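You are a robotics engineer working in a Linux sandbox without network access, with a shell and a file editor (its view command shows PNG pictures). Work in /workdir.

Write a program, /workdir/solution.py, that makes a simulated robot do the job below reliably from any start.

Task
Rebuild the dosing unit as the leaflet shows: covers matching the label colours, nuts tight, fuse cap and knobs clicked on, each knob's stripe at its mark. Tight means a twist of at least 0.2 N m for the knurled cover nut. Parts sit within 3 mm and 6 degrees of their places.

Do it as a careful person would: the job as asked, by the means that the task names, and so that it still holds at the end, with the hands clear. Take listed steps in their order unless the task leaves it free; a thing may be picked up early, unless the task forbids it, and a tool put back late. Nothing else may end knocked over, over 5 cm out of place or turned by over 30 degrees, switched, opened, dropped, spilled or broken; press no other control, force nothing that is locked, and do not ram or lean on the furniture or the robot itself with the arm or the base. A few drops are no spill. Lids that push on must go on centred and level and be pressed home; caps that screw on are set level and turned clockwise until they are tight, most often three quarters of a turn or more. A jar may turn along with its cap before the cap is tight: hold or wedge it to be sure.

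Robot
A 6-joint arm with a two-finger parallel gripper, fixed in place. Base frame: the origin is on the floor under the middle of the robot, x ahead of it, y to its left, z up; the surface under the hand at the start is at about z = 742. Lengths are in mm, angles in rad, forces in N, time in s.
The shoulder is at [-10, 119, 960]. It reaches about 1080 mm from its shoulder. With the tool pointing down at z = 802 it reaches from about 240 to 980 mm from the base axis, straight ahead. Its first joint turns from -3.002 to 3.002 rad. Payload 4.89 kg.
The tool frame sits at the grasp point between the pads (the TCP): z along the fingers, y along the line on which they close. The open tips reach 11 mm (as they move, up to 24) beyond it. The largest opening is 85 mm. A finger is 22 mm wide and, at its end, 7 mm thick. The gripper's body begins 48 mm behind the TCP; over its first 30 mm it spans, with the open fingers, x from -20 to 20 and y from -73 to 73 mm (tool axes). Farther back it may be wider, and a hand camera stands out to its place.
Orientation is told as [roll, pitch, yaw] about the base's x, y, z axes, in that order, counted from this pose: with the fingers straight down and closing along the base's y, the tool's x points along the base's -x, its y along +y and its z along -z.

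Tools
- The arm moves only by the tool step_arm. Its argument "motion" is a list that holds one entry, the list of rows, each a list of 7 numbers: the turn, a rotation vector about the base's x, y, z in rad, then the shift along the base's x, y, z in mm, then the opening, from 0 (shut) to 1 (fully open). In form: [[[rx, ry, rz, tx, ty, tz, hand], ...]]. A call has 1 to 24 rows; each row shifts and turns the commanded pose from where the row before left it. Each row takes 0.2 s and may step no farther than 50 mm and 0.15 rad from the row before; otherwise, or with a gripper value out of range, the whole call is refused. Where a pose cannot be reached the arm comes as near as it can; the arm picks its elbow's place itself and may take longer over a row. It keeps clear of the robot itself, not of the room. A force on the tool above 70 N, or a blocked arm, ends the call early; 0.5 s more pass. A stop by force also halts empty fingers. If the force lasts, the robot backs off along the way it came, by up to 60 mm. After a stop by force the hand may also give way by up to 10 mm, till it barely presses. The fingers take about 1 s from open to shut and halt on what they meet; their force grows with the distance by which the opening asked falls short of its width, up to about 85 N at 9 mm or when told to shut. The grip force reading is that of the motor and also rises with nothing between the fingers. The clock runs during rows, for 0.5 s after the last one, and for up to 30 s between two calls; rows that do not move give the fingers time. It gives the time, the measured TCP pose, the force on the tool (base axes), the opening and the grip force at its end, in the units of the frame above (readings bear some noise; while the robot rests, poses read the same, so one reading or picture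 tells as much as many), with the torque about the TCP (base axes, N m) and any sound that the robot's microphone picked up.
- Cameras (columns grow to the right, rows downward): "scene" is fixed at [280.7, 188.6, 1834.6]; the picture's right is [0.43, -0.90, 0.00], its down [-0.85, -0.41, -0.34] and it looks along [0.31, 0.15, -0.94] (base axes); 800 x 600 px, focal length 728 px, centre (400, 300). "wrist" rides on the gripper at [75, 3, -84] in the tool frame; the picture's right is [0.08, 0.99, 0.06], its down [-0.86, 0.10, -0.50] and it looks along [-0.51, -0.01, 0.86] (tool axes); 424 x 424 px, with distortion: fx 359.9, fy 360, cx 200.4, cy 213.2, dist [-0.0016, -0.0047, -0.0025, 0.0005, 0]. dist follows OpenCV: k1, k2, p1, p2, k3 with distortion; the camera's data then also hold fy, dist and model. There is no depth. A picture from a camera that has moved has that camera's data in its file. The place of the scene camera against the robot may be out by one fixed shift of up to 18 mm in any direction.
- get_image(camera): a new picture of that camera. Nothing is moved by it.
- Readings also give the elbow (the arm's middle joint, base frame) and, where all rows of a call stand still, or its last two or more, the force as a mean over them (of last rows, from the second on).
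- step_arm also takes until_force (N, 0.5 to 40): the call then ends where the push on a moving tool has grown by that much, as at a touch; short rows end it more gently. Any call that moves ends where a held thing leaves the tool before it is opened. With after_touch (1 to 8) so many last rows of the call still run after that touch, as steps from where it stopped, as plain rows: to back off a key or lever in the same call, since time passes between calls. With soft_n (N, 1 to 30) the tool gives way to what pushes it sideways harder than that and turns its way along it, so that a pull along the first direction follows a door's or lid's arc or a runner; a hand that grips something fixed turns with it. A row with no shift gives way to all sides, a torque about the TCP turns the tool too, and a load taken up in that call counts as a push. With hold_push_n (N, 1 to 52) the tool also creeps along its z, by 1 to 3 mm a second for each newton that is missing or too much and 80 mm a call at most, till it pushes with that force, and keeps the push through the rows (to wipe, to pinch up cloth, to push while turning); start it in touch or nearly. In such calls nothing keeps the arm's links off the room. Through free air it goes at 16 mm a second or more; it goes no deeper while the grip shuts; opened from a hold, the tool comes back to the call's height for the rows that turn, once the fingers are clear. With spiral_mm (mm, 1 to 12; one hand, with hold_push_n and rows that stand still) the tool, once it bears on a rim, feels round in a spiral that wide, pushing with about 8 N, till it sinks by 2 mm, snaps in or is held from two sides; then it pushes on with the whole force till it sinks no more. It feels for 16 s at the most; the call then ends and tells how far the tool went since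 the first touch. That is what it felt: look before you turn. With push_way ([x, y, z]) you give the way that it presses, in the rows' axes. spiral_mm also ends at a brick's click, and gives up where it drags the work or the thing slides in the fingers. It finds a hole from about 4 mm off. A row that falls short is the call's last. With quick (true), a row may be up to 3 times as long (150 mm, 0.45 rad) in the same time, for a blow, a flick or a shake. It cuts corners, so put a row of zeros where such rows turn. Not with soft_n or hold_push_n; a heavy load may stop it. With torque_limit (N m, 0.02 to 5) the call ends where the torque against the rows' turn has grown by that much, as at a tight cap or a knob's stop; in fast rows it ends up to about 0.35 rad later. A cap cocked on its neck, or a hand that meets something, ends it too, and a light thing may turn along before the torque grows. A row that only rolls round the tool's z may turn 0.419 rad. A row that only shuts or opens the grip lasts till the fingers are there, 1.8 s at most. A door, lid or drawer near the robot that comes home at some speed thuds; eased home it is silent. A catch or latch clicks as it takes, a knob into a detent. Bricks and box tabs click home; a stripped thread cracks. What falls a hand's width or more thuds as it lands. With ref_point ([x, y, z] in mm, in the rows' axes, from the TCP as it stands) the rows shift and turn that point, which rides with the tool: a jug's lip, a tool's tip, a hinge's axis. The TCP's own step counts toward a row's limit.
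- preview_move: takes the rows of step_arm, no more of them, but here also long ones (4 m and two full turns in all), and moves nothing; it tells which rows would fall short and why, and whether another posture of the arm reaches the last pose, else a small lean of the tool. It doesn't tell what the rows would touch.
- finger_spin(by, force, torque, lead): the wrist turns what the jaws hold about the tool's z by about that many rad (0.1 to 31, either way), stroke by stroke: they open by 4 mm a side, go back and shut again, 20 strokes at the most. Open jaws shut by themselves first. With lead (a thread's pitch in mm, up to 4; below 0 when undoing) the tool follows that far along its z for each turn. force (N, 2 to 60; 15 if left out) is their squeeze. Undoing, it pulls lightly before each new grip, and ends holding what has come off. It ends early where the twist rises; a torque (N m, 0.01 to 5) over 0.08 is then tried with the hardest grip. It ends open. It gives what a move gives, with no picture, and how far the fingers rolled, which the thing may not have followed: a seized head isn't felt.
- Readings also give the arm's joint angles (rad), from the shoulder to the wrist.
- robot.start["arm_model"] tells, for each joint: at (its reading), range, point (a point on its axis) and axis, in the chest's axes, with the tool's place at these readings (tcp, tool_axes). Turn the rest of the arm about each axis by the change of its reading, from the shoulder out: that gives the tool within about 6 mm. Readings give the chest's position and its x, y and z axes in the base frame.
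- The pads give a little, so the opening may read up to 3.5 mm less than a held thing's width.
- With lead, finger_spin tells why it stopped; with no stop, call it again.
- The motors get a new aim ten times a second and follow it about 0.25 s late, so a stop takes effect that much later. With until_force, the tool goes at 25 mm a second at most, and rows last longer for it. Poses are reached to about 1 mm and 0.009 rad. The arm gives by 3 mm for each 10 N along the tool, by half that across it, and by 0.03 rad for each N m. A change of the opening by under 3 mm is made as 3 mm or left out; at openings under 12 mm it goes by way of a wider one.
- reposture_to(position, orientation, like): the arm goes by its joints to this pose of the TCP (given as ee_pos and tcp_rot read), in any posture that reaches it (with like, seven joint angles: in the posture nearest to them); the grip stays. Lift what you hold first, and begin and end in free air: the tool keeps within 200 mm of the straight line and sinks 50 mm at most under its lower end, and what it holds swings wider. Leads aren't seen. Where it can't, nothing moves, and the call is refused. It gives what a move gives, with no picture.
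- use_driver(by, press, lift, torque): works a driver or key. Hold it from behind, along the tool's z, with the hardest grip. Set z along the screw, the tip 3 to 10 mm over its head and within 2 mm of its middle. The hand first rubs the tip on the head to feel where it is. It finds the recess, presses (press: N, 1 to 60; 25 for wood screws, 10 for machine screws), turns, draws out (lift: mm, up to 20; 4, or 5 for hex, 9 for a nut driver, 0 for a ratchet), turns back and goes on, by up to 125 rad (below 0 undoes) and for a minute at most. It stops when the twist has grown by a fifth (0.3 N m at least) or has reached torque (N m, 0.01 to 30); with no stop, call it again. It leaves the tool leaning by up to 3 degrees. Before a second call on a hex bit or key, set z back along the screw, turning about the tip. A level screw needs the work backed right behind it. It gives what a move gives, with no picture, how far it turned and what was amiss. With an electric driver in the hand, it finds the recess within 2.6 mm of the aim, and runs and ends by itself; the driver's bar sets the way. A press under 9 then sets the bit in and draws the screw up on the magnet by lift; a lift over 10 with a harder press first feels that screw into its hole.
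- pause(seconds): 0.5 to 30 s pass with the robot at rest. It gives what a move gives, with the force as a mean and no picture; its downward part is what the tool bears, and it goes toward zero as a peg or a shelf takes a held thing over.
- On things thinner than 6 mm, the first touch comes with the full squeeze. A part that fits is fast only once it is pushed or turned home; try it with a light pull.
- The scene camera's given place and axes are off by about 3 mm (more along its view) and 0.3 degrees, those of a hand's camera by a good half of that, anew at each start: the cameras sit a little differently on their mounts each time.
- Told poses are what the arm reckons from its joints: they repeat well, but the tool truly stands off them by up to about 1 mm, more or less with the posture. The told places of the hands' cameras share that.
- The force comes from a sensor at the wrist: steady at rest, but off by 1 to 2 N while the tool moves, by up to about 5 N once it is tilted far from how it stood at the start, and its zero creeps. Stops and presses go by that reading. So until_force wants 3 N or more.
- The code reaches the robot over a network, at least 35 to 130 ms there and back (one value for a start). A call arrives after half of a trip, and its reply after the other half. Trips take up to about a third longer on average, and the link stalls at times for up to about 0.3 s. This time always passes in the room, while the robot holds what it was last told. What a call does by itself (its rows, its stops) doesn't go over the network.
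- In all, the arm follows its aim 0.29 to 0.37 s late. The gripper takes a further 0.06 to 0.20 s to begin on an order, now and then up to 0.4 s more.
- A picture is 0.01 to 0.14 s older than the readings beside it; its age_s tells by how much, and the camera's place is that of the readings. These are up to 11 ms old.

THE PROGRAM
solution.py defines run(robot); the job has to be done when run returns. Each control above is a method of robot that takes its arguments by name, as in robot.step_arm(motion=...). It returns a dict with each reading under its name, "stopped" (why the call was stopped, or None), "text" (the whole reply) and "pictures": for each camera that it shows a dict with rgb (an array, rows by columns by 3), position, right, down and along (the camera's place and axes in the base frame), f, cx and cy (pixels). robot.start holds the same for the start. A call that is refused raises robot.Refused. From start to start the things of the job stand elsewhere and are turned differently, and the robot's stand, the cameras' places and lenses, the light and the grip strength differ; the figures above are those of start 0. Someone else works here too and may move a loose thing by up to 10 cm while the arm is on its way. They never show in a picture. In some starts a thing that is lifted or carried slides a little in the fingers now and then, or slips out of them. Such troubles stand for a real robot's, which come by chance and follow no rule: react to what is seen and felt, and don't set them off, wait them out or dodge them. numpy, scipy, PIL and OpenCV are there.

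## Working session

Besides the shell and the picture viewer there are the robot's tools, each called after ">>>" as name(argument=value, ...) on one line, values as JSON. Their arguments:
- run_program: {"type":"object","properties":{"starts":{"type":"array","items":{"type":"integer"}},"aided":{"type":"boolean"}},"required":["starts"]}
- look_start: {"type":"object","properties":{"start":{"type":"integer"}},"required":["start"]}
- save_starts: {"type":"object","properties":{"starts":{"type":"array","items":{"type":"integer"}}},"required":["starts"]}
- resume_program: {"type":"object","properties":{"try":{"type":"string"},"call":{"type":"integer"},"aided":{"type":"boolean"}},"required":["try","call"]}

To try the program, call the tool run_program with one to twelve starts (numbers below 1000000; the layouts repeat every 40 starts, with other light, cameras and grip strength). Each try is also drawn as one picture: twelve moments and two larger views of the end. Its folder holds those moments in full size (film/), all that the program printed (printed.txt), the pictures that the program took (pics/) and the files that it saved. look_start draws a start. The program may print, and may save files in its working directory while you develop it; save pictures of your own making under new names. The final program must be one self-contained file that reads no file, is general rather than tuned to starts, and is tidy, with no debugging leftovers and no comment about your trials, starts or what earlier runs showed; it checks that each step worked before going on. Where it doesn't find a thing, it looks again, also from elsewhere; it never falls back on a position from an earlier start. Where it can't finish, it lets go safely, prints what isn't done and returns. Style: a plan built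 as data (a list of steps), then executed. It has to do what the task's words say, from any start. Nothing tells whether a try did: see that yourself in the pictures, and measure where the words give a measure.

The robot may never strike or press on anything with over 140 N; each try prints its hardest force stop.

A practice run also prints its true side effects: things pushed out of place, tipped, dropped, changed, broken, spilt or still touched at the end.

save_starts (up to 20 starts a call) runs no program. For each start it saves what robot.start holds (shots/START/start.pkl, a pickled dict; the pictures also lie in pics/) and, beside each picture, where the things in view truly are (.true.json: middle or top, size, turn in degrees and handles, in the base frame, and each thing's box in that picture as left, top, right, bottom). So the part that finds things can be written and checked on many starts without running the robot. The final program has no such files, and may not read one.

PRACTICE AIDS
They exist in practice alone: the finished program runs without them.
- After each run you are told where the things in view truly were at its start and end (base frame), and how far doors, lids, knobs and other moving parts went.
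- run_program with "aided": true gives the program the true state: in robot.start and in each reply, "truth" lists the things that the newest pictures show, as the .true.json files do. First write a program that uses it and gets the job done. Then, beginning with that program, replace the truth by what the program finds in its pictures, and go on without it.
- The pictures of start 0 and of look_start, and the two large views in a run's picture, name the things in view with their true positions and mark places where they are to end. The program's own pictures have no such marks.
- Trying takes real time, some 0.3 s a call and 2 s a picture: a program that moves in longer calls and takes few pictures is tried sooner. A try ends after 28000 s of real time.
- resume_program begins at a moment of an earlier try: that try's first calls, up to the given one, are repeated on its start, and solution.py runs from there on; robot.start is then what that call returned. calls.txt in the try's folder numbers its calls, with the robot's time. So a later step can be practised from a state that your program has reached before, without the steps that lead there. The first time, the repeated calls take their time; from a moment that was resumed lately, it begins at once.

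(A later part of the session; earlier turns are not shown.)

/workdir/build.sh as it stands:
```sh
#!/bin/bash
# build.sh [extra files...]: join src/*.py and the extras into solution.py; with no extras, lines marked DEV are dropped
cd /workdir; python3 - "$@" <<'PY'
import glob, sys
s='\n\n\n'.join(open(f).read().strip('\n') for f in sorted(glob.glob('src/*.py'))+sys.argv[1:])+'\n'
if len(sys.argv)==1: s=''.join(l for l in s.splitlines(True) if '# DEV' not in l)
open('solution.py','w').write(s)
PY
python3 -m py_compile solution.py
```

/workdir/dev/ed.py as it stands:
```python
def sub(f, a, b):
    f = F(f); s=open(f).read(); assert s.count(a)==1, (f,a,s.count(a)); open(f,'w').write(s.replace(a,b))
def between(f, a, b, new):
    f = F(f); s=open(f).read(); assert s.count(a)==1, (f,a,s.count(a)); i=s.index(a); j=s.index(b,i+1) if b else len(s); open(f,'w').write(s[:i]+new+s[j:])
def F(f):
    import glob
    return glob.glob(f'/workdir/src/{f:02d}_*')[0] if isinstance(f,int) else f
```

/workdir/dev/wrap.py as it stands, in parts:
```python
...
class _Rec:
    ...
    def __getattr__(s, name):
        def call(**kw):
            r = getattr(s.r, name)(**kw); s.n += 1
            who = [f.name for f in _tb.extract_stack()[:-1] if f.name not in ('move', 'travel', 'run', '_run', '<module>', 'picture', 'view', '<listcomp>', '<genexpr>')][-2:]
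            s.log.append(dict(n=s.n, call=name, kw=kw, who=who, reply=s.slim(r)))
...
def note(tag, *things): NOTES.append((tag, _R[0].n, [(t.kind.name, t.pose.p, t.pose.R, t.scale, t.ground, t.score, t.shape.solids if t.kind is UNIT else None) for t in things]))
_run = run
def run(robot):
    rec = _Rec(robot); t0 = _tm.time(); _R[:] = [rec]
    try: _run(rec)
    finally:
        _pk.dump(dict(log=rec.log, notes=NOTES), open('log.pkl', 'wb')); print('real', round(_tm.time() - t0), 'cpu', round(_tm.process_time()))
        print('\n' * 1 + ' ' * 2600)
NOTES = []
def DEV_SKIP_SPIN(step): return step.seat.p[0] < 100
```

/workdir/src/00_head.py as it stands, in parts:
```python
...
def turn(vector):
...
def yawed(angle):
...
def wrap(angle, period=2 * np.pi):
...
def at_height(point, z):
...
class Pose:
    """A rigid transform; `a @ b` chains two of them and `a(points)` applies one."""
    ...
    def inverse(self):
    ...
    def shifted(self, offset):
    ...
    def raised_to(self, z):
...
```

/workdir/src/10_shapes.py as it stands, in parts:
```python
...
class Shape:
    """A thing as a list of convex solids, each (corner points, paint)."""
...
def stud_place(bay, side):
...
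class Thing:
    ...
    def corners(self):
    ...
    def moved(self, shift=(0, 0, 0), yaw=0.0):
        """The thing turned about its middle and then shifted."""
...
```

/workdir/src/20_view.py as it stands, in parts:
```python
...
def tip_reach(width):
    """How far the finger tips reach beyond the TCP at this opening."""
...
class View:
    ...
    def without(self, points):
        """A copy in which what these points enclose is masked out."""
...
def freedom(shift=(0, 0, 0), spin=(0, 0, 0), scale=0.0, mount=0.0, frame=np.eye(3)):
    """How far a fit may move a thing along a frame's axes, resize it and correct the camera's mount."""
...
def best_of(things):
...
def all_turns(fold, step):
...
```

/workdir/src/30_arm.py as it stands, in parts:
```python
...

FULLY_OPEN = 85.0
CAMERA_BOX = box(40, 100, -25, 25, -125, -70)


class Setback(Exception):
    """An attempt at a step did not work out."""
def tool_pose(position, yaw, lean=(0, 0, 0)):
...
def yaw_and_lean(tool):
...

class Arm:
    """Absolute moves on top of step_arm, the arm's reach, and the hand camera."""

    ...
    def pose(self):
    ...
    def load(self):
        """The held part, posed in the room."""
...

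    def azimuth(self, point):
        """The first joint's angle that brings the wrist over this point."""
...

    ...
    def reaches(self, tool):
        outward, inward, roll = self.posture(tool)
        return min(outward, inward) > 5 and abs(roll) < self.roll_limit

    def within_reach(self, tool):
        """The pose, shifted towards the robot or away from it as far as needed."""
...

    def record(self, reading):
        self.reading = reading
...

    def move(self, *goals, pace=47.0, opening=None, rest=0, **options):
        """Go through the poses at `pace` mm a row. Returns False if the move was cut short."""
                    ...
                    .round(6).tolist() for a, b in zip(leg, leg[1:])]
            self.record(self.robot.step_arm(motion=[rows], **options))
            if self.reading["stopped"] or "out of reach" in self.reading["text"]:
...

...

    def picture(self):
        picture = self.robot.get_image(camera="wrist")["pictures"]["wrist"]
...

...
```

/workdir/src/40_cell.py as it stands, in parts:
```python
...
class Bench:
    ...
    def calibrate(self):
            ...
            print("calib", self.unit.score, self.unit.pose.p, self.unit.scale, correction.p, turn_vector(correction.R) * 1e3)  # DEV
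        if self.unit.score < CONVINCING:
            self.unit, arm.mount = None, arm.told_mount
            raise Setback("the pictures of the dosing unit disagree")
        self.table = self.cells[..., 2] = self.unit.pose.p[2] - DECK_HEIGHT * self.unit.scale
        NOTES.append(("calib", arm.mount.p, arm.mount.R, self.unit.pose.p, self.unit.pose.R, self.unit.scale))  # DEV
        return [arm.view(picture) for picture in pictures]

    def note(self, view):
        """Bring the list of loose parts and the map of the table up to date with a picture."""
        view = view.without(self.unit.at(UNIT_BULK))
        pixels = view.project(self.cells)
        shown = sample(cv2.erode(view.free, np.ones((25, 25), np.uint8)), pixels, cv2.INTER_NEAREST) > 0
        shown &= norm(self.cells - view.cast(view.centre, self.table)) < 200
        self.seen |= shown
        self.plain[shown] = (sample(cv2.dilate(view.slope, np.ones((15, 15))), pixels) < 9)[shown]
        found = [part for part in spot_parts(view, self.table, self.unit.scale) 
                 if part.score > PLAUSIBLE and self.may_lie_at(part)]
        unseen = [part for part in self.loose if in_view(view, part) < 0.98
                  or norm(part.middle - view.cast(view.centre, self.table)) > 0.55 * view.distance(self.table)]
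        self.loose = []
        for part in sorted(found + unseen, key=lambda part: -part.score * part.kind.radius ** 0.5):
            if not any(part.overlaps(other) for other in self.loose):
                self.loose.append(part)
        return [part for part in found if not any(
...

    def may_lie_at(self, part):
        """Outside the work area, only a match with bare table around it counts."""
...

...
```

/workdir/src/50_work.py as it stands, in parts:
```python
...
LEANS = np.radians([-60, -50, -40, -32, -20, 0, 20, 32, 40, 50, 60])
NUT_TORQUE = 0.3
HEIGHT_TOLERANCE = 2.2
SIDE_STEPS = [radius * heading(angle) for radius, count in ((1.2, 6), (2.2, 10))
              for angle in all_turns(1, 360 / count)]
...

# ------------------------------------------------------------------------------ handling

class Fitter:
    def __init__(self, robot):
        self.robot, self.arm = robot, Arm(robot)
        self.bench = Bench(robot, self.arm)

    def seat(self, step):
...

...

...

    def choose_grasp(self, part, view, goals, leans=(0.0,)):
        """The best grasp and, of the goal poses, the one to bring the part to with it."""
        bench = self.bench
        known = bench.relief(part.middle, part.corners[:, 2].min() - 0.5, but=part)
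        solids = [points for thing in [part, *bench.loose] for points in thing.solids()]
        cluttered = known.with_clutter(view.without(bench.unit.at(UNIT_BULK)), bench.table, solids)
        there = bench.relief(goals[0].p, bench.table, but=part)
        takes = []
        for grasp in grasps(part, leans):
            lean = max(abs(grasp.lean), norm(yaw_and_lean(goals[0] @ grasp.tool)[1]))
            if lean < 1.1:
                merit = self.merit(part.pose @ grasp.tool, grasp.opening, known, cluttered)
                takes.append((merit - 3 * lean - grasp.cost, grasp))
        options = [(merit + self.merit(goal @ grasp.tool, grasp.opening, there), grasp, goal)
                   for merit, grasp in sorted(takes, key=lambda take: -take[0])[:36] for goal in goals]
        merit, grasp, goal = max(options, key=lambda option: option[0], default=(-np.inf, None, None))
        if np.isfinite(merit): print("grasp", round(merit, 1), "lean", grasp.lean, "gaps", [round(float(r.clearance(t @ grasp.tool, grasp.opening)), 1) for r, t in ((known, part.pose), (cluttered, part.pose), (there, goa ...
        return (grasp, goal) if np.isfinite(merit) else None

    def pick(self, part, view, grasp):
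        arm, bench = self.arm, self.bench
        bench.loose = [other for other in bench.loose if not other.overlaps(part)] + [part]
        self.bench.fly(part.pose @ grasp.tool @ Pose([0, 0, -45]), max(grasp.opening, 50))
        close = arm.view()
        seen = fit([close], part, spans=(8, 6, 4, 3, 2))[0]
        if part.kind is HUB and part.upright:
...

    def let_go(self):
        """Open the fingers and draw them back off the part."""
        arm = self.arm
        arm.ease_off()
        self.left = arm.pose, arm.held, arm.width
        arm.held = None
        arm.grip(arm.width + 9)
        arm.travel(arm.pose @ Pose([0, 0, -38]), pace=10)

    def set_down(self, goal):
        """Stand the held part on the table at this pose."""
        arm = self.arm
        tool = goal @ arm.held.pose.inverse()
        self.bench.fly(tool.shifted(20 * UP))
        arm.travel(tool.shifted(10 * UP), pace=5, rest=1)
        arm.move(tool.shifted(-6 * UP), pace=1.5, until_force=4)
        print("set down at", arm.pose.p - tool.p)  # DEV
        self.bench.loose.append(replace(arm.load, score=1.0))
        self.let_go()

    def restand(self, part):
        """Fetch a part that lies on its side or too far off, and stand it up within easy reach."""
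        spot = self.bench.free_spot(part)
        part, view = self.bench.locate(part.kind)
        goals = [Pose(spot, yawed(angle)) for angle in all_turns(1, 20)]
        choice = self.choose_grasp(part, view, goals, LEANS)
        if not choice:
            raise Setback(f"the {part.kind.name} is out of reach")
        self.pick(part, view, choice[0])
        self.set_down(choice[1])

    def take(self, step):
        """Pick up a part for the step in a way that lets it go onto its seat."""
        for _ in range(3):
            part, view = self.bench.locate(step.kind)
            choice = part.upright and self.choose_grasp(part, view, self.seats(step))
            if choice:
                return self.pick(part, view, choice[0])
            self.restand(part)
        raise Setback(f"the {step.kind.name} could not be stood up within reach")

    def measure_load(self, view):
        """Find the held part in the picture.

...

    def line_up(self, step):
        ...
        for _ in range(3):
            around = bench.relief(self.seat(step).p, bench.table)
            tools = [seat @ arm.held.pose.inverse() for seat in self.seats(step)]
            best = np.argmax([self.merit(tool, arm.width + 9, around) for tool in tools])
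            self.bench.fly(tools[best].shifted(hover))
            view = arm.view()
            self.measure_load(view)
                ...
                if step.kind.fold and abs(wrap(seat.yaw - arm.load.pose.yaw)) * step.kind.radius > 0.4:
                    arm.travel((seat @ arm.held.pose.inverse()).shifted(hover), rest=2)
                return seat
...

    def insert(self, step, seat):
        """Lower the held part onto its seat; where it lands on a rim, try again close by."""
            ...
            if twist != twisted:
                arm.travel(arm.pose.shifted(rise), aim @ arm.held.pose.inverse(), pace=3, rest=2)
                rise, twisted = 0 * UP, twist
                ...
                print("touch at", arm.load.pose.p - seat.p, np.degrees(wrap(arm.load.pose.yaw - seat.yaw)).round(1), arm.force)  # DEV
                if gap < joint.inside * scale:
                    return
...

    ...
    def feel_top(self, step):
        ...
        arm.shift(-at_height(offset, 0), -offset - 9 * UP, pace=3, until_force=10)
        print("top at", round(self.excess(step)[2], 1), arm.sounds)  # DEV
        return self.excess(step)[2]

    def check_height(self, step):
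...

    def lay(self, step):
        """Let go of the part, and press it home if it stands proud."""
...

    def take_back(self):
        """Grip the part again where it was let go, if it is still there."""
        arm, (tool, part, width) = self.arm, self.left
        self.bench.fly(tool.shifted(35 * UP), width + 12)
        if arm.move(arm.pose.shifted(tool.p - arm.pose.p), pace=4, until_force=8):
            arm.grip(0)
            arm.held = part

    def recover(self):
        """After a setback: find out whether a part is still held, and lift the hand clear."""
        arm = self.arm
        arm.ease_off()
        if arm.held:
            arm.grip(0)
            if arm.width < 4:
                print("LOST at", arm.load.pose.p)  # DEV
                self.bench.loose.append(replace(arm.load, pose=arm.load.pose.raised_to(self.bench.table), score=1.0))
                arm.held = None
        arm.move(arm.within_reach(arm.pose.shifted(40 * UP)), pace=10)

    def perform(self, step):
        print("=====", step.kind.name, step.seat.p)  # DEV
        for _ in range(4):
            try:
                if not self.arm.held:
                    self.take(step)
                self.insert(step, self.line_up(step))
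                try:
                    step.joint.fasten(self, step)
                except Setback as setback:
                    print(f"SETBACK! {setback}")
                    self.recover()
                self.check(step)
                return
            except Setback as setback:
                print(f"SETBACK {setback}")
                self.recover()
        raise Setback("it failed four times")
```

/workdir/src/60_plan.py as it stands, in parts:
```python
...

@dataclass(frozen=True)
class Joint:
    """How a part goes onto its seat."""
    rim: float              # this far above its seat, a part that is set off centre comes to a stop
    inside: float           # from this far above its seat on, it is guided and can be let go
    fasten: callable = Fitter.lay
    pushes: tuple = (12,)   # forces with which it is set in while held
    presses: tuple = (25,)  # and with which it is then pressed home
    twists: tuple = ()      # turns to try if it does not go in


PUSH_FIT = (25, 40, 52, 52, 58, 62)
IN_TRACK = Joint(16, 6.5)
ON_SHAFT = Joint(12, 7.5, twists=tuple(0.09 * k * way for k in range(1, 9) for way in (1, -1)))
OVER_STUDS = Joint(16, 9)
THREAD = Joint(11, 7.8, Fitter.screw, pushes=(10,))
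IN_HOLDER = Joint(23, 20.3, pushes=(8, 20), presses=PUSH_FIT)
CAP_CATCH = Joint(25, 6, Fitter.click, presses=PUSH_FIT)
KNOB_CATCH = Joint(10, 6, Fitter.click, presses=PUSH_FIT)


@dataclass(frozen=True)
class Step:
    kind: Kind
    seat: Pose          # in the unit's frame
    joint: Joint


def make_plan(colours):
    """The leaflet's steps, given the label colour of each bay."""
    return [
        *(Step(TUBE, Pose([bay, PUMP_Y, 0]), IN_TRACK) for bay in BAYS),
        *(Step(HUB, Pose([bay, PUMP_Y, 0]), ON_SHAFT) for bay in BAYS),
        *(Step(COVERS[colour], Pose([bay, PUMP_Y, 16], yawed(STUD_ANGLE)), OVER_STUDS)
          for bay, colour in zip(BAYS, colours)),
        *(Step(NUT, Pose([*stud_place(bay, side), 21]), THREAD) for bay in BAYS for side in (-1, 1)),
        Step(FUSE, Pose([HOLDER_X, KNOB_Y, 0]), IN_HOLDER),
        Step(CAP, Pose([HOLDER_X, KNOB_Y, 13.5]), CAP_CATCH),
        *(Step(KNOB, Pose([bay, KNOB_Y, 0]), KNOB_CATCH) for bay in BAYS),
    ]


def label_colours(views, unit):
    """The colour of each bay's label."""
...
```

```bash
cd /workdir/dev && python3 - <<'E'
from ed import *
between(30,"    def record(self","    def move(",'''    def call(self, control, **arguments):
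        try:
            self.reading = control(**arguments)
        except self.robot.Refused as refusal:
            raise Setback(f"a move was refused ({refusal})") from refusal
        self.sounds += str(self.reading.get("heard", ""))

''')
sub(30,"self.record(self.robot.step_arm(motion=[rows], **options))","self.call(self.robot.step_arm, motion=[rows], **options)")
sub(30,'''    def picture(self):''','''    def spin(self, **options):
        """Turn what is between the fingers; return why that ended early, if it did."""
        self.call(self.robot.finger_spin, **options)
        self.opening = self.width
        return self.reading["stopped"] or ""

    def picture(self):''')
sub(40,'''        if self.unit.score < CONVINCING:
            self.unit, arm.mount = None, arm.told_mount
            raise Setback("the pictures of the dosing unit disagree")
        self.table = self.cells[..., 2] = self.unit.pose.p[2] - DECK_HEIGHT * self.unit.scale
''','')
sub(40,'''        return [arm.view(picture) for picture in pictures]

''','''        return [arm.view(picture) for picture in pictures]

    def survey(self):
        """Measure the unit and with it the table's height; return the views of the unit."""
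        for _ in range(3):
            self.find_unit()
            views = self.calibrate()
            if self.unit.score > CONVINCING:
                self.table = self.cells[..., 2] = self.unit.at([0, 0, -DECK_HEIGHT])[2]
                return views
            self.unit, self.arm.mount = None, self.arm.told_mount
        raise Setback("the pictures of the dosing unit disagree")

    def add_to_unit(self, kind, seat):
        solids = [(seat(points), paint) for points, paint in kind.shape.solids]
        self.unit = replace(self.unit, shape=Shape(self.unit.shape.solids + solids))

''')
sub(50,'''        self.robot, self.arm = robot, Arm(robot)
        self.bench = Bench(robot, self.arm)
''','''        self.arm = Arm(robot)
        self.bench = Bench(robot, self.arm)
        self.rest_pose = self.arm.pose
        self.placed = None      # the part that was let go on its seat, until it is fastened
        self.last_hold = None   # how it lay in the hand, and the opening then
''')
sub(50,'''class Fitter:
''','''class Fitter:
    """Carries out the steps of the plan."""

''')
between(50,"    def choose_grasp","    def pick(",'''    def choose_grasp(self, part, view, goals, leans=(0.0,)):
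        """The best grasp by which to bring the part to one of the goal poses, if there is any."""
        bench = self.bench
        known = bench.relief(part.middle, part.corners[:, 2].min() - 0.5, but=part)
        solids = [points for thing in [part, *bench.loose] for points in thing.solids()]
        cluttered = known.with_clutter(view.without(bench.unit.at(UNIT_BULK)), bench.table, solids)
        there = bench.relief(goals[0].p, bench.table, but=part)
        takes = []
        for grasp in grasps(part, leans):
            lean = max(abs(grasp.lean), min(slant(goal @ grasp.tool) for goal in goals[:2]))
            if lean < MOST_LEAN:
                merit = self.merit(part.pose @ grasp.tool, grasp.opening, known, cluttered)
                takes.append((merit - 3 * lean - grasp.cost, grasp))
        options = [(merit + self.merit(goal @ grasp.tool, grasp.opening, there), grasp)
                   for merit, grasp in sorted(takes, key=lambda take: -take[0])[:36] for goal in goals]
        merit, grasp = max(options, key=lambda option: option[0], default=(-np.inf, None))
        if np.isfinite(merit): print("grasp", round(merit, 1), "lean", round(grasp.lean, 2), "cost", grasp.cost, "gaps", [round(float(r.clearance(part.pose @ grasp.tool, grasp.opening)), 1) for r in (known, cluttered)])  # DEV
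        return grasp if np.isfinite(merit) else None

    def choose_goal(self, goals):
        """The index of that goal pose of the held part which suits the hand best."""
        arm, there = self.arm, self.bench.relief(goals[0].p, self.bench.table)
        return np.argmax([self.merit(arm.carrying_to(goal), arm.width + 9, there) for goal in goals])

''')
sub(30,'''    def azimuth(self''','''    def carrying_to(self, goal):
        """The tool's pose at which the held part has this pose."""
        return goal @ self.held.pose.inverse()

    def azimuth(self''')
sub(30,'''class Arm:''','''def slant(tool):
    return np.pi - tool.tilt


class Arm:''')
sub(30,"FULLY_OPEN = 85.0\n","FULLY_OPEN = 85.0\nMOST_LEAN = 1.1\n")
sub(30,"abs(roll) < self.roll_limit\n","abs(roll) < self.roll_limit and slant(tool) < MOST_LEAN\n")
sub(50,'''# ------------------------------------------------------------------------------ handling''','''def stands(part, spot):
    """The poses in which the part stands on this spot; a fuse may stand on either end."""
    ends = [Pose(), Pose(UP * part.kind.height * part.scale, turn([np.pi, 0, 0]))]
    return [Pose(spot, yawed(angle)) @ end for angle in all_turns(1, 20)
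            for end in ends[:1 + (part.kind is FUSE)]]


# ------------------------------------------------------------------------------ handling''')
between(50,"    def let_go(","    def measure_load",'''    def let_go(self):
        """Open the fingers and draw them back off the part."""
        arm = self.arm
        arm.ease_off()
        self.last_hold, arm.held = (arm.held, arm.width), None
        arm.grip(arm.width + 9)
        arm.travel(arm.pose @ Pose([0, 0, -38]), pace=10)

    def set_down(self, spot):
        """Stand the held part on a free spot."""
        arm, goals = self.arm, stands(self.arm.held, spot)
        goal = goals[self.choose_goal(goals)]
        tool = arm.carrying_to(goal)
        self.bench.fly(tool.shifted(25 * UP))
        arm.move(tool.shifted(-8 * UP), pace=1.5, until_force=4)
        print("set down at", arm.pose.p - tool.p)  # DEV
        self.bench.expect(arm.held, Pose(spot, yawed(goal.yaw)))
        self.let_go()

    def restand(self, part):
        """Fetch a part that lies on its side or too far off, and stand it up within easy reach."""
        spot = self.bench.free_spot(part)
        part, view = self.bench.locate(part.kind)
        grasp = self.choose_grasp(part, view, stands(part, spot), LEANS)
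        if not grasp:
            raise Setback(f"the {part.kind.name} is out of reach")
        self.pick(part, view, grasp)
        self.set_down(spot)

    def take(self, step):
        """Pick up a part for the step in a way that lets it go onto its seat."""
        for _ in range(3):
            part, view = self.bench.locate(step.kind)
            grasp = part.upright and self.choose_grasp(part, view, self.seats(step))
            if grasp:
                return self.pick(part, view, grasp)
            self.restand(part)
        raise Setback(f"the {step.kind.name} could not be stood up within reach")

''')
sub(40,'''    def may_lie_at(''','''    def expect(self, part, pose):
        """Have the next search for such a part begin at this pose."""
        self.loose.append(replace(part, pose=pose, score=1.0))

    def may_lie_at(''')
sub(50,'''            around = bench.relief(self.seat(step).p, bench.table)
            tools = [seat @ arm.held.pose.inverse() for seat in self.seats(step)]
            best = np.argmax([self.merit(tool, arm.width + 9, around) for tool in tools])
            self.bench.fly(tools[best].shifted(hover))
''','''            best = self.choose_goal(self.seats(step))
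            bench.fly(arm.carrying_to(self.seats(step)[best].shifted(hover)))
''')
sub(50,"arm.travel((seat @ arm.held.pose.inverse()).shifted(hover), rest=2)","arm.travel(arm.carrying_to(seat.shifted(hover)), rest=2)")
sub(50,"aim @ arm.held.pose.inverse(), pace=3","arm.carrying_to(aim), pace=3")
sub(50,"def insert(self, step, seat):","def insert(self, step, seat, slack):")
sub(50,"if gap < joint.inside * scale:","if gap < joint.inside * scale + slack:")
sub(50,'''        print("top at", round(self.excess(step)[2], 1), arm.sounds)  # DEV
        return self.excess(step)[2]
''','''        excess = self.excess(step)[2]
        self.placed.pose.p[2] = self.seat(step).p[2] + max(excess, 0)
        print("top at", round(excess, 1), arm.sounds)  # DEV
        return excess
''')
between(50,"    def lay(",None,'''    def take_back(self):
        """Grip the part on its seat again, as it was held before."""
        arm, (part, width) = self.arm, self.last_hold
        tool = self.placed.pose @ part.pose.inverse()
        above = tool.shifted(35 * UP)
        arm.travel(arm.pose.raised_to(above.p[2]), pace=10)
        arm.travel(above, opening=width + 12, rest=4)
        arm.shift(tool.p - arm.pose.p, pace=4, until_force=8)
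        arm.grip(0)
        arm.held = part

    def is_fast(self):
        """Whether the held part resists a light pull."""
        return not self.arm.shift(8 * UP, pace=1.5, until_force=5) and self.arm.width > 4

    def lay(self, step):
        """Press the part home if it stands proud."""
        if abs(self.feel_top(step)) > HEIGHT_TOLERANCE / 2:
            self.press(step.joint.presses, lambda: self.excess(step)[2] < 0.3)
            self.check_height(step)

    def click(self, step):
        """Press the part until it is heard to snap on, or else is felt to be fast."""
        arm = self.arm
        if not -HEIGHT_TOLERANCE < self.feel_top(step) < step.joint.inside:
            raise Setback(f"the {step.kind.name} does not sit on its seat")
        self.press(step.joint.presses, lambda: "snap" in arm.sounds)
        self.check_height(step)
        if "snap" not in arm.sounds:
            self.take_back()
            if not self.is_fast():
                raise Setback(f"the {step.kind.name} did not click on")
            self.let_go()

    def screw(self, step):
        """Run the nut down its stud and tighten it."""
        arm = self.arm
        for _ in range(5):
            start = tool_pose(self.seat(step).p + UP * (5 + tip_reach(NUT.width)),
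                              yaw_and_lean(arm.pose)[0])
            arm.travel(start.shifted(16 * UP), opening=NUT.width + 10, pace=10, rest=1)
            arm.travel(arm.pose.shifted(start.p - arm.pose.p), pace=4, until_force=8)
            if DEV_SKIP_SPIN(step): arm.travel(arm.pose.shifted(30 * UP)); return  # DEV
            stop = arm.spin(by=24, force=30, torque=NUT_TORQUE, lead=THREAD_PITCH)
            print("spun", self.seat(step).inverse()(arm.pose([0, 0, tip_reach(21)])))  # DEV
            if "rose to the torque" in stop:
                arm.travel(arm.pose.shifted(20 * UP), pace=10)
                return self.check_height(step)
            if "nothing" in stop:
                raise Setback("the nut is not on its stud")
        raise Setback("the nut did not come tight")

    def aim_stripe(self, step):
        """Look at the knob, and turn it until its stripe points at the mark."""
        arm, seat = self.arm, self.seat(step)
        knob = Thing(KNOB, seat, self.bench.unit.scale)
        for _ in range(6):
            arm.travel(arm.pose.shifted(15 * UP))
            arm.travel(arm.pose.raised_to(seat.p[2] + 80), opening=FULLY_OPEN, rest=5)
            view = arm.view()
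            seen = best_of(fit([view], knob.moved(yaw=yaw), freedom((3, 3, 0), (0, 0, 0.1)),
                               (8, 6, 4, 3, 2))[0] for yaw in all_turns(1, 15))
            error = wrap(seen.pose.yaw - seat.yaw)
            print("check", round(seen.score, 2), seen.pose.p - seat.p, np.degrees(error).round(1))  # DEV
            note("check", seen)  # DEV
            if seen.score < PLAUSIBLE:
                raise Setback("the knob's stripe could not be made out")
            if abs(error) < STRIPE_TOLERANCE:
                return
            self.take_back()
            twist = Pose(seen.pose.p, yawed(-np.clip(error, -0.8, 0.8))) @ Pose(-seen.pose.p)
            arm.travel(twist @ arm.pose, rest=2, torque_limit=0.25)
            self.let_go()
        raise Setback("the knob's stripe does not stay at its mark")

    def recover(self):
        """After a setback, lift the part off; if it is gone or fast on its seat, lift the bare hand."""
        arm, bench = self.arm, self.bench
        arm.ease_off()
        if self.placed and not arm.held:
            self.take_back()
        elif arm.held:
            arm.grip(0)
        if self.placed and self.is_fast():
            return self.let_go()
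        if arm.held and arm.width < 4:
            print("LOST at", arm.load.pose.p)  # DEV
            bench.expect(arm.held, Pose(at_height(arm.tips, bench.table)))
            arm.held = None
        self.placed = None
        arm.move(arm.within_reach(arm.pose.shifted(40 * UP)), pace=10)

    def perform(self, step):
        """Fetch the part, set it on its seat and fasten it, trying again after setbacks."""
        print("=====", step.kind.name, step.seat.p)  # DEV
        arm, bench, misfits = self.arm, self.bench, 0
        for attempt in range(ATTEMPTS):
            try:
                if attempt:
                    self.recover()
                if arm.held and misfits in (2, 4):
                    self.set_down(bench.free_spot(arm.load))
                if not (arm.held or self.placed):
                    self.take(step)
                if not self.placed:
                    seat, misfits = self.line_up(step), misfits + 1
                    self.insert(step, seat, slack=0.8 if misfits > 1 else 0.0)
                    self.placed = arm.load
                    self.let_go()
                for action in step.joint.actions:
                    action(self, step)
                self.placed = None
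                return bench.add_to_unit(step.kind, step.seat)
            except Setback as setback:
                print(f"{step.name}: {setback}")
                print(f"SETBACK {setback}")  # DEV
        raise Setback(f"the {step.name} could not be fitted")

    def withdraw(self):
        """Put down whatever is still held, and take the hand clear."""
        arm, bench = self.arm, self.bench
        try:
            arm.ease_off()
            if arm.held and self.is_fast():
                self.let_go()
            elif arm.held and arm.width > 4:
                self.set_down(bench.free_spot(arm.load))
            bench.fly(self.rest_pose, FULLY_OPEN)
        except Setback as setback:
            print(f"The hand could not be withdrawn: {setback}.")
''')
sub(50,"NUT_TORQUE = 0.3\nHEIGHT_TOLERANCE = 2.2\n","ATTEMPTS = 8\nNUT_TORQUE = 0.3\nTHREAD_PITCH = 1.0\nHEIGHT_TOLERANCE = 2.2\nSTRIPE_TOLERANCE = np.radians(2.5)\n")
between(60,"@dataclass(frozen=True)\nclass Joint","def label_colours",'''@dataclass(frozen=True)
class Joint:
    """How a part goes onto its seat."""
    rim: float              # this far above its seat, a part that is set off centre comes to a stop
    inside: float           # from this far above its seat on, it is guided and can be let go
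    actions: tuple = (Fitter.lay,)  # what is done with it after that
    pushes: tuple = (12,)   # forces with which it is set in while held
    presses: tuple = (25,)  # and with which it is then pressed home
    twists: tuple = ()      # turns to try if it does not go in


PUSH_FIT = (25, 40, 52, 52, 58, 62)
IN_TRACK = Joint(16, 6.5)
ON_SHAFT = Joint(12, 7.5, twists=tuple(0.09 * k * way for k in range(1, 9) for way in (1, -1)))
OVER_STUDS = Joint(16, 9)
THREAD = Joint(11, 8.1, (Fitter.screw,), pushes=(10,))
IN_HOLDER = Joint(23, 20.3, pushes=(8, 20), presses=PUSH_FIT)
CAP_CATCH = Joint(25, 6, (Fitter.click,), presses=PUSH_FIT)
KNOB_CATCH = Joint(10, 6, (Fitter.click, Fitter.aim_stripe), presses=PUSH_FIT)


@dataclass(frozen=True)
class Step:
    name: str
    kind: Kind
    seat: Pose          # in the unit's frame
    joint: Joint


def make_plan(colours):
    """The leaflet's steps, given the label colour of each pump."""
    pumps = list(zip(("left pump", "middle pump", "right pump"), BAYS))
    return [
        *(Step(f"tube of the {pump}", TUBE, Pose([x, PUMP_Y, 0]), IN_TRACK) for pump, x in pumps),
        *(Step(f"hub of the {pump}", HUB, Pose([x, PUMP_Y, 0]), ON_SHAFT) for pump, x in pumps),
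        *(Step(f"{colour} cover of the {pump}", COVERS[colour],
               Pose([x, PUMP_Y, 16], yawed(STUD_ANGLE)), OVER_STUDS)
          for (pump, x), colour in zip(pumps, colours)),
        *(Step(f"{stud} nut of the {pump}", NUT, Pose([*stud_place(x, side), 21]), THREAD)
          for pump, x in pumps for stud, side in (("rear", -1), ("front", 1))),
        Step("fuse", FUSE, Pose([HOLDER_X, KNOB_Y, 0]), IN_HOLDER),
        Step("fuse cap", CAP, Pose([HOLDER_X, KNOB_Y, 13.5]), CAP_CATCH),
        *(Step(f"knob of the {pump}", KNOB, Pose([x, KNOB_Y, 0]), KNOB_CATCH) for pump, x in pumps),
    ]


''')
between(60,"def run(robot)",None,'''def run(robot):
    fitter = Fitter(robot)
    plan = []
    try:
        views = fitter.bench.survey()
        plan = make_plan(label_colours(views, fitter.bench.unit))
        while plan:
            fitter.perform(plan[0])
            del plan[0]
        print("The dosing unit is rebuilt.")
        print("ALL DONE")  # DEV
    except Setback as setback:
        print(f"Stopped, as {setback}.")
        print("Not done:", ", ".join(step.name for step in plan) or "the whole job")
        print("FAILED", setback)  # DEV
    if fitter.bench.unit and not fitter.arm.held: fitter.bench.look(fitter.bench.unit.pose.p, 330, pitch=0.3)  # DEV
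    fitter.withdraw()
''')
E
cd /workdir; sed -i "s/'move', 'travel', 'run',/'move', 'call', 'spin', 'travel', 'run',/" dev/wrap.py; ./build.sh dev/wrap.py; python3 -m pyflakes solution.py 2>&1 | head; cat dev/brief.py
```

```text
python3.13: No module named pyflakes
import sys,re,glob
# brief.py prefix : one line per run and kind; heights at touch (T) and at the tap (^)
for d in sorted(glob.glob('runs/'+sys.argv[1]+'*')):
    out=''; last=None
    for l in open(d+'/printed.txt'):
        l=l.rstrip(); v=[float(x) for x in re.findall(r'-?\d+\.\d*(?:e[-+]\d+)?',l)]
        if l.startswith('====='):
            k=l.split('[')[0].split()[-1]; out+=(' |' if k==last else f'\n {k}:'); last=k
        elif l.startswith('touch'): out+=f' T{v[2]:.1f}'
        elif l.startswith('top at'): out+=f' ^{v[0]:.1f}'+('s' if 'snap' in l else '')
        elif l.startswith('pressed'): out+=f' P{l.split()[1]}'+('s' if 'snap' in l else '')
        elif l.startswith('spun'): out+=f' @{v[2]:.1f}'
        elif l.startswith('check'): out+=f' <{v[-1]:.0f}deg'
        elif l.startswith('set down'): out+=' restood'
        elif l.startswith('held') and (abs(v[3])>.5 or v[0]<.45): out+=f' slid{v[3]:.1f}({v[0]})'
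        elif l.startswith(('SETBACK','LOST','FAILED','ALL','Trace','real','Not done','Done','Setback')): out+=f' [{l[:75]}]'
    print(d[5:],out)
```

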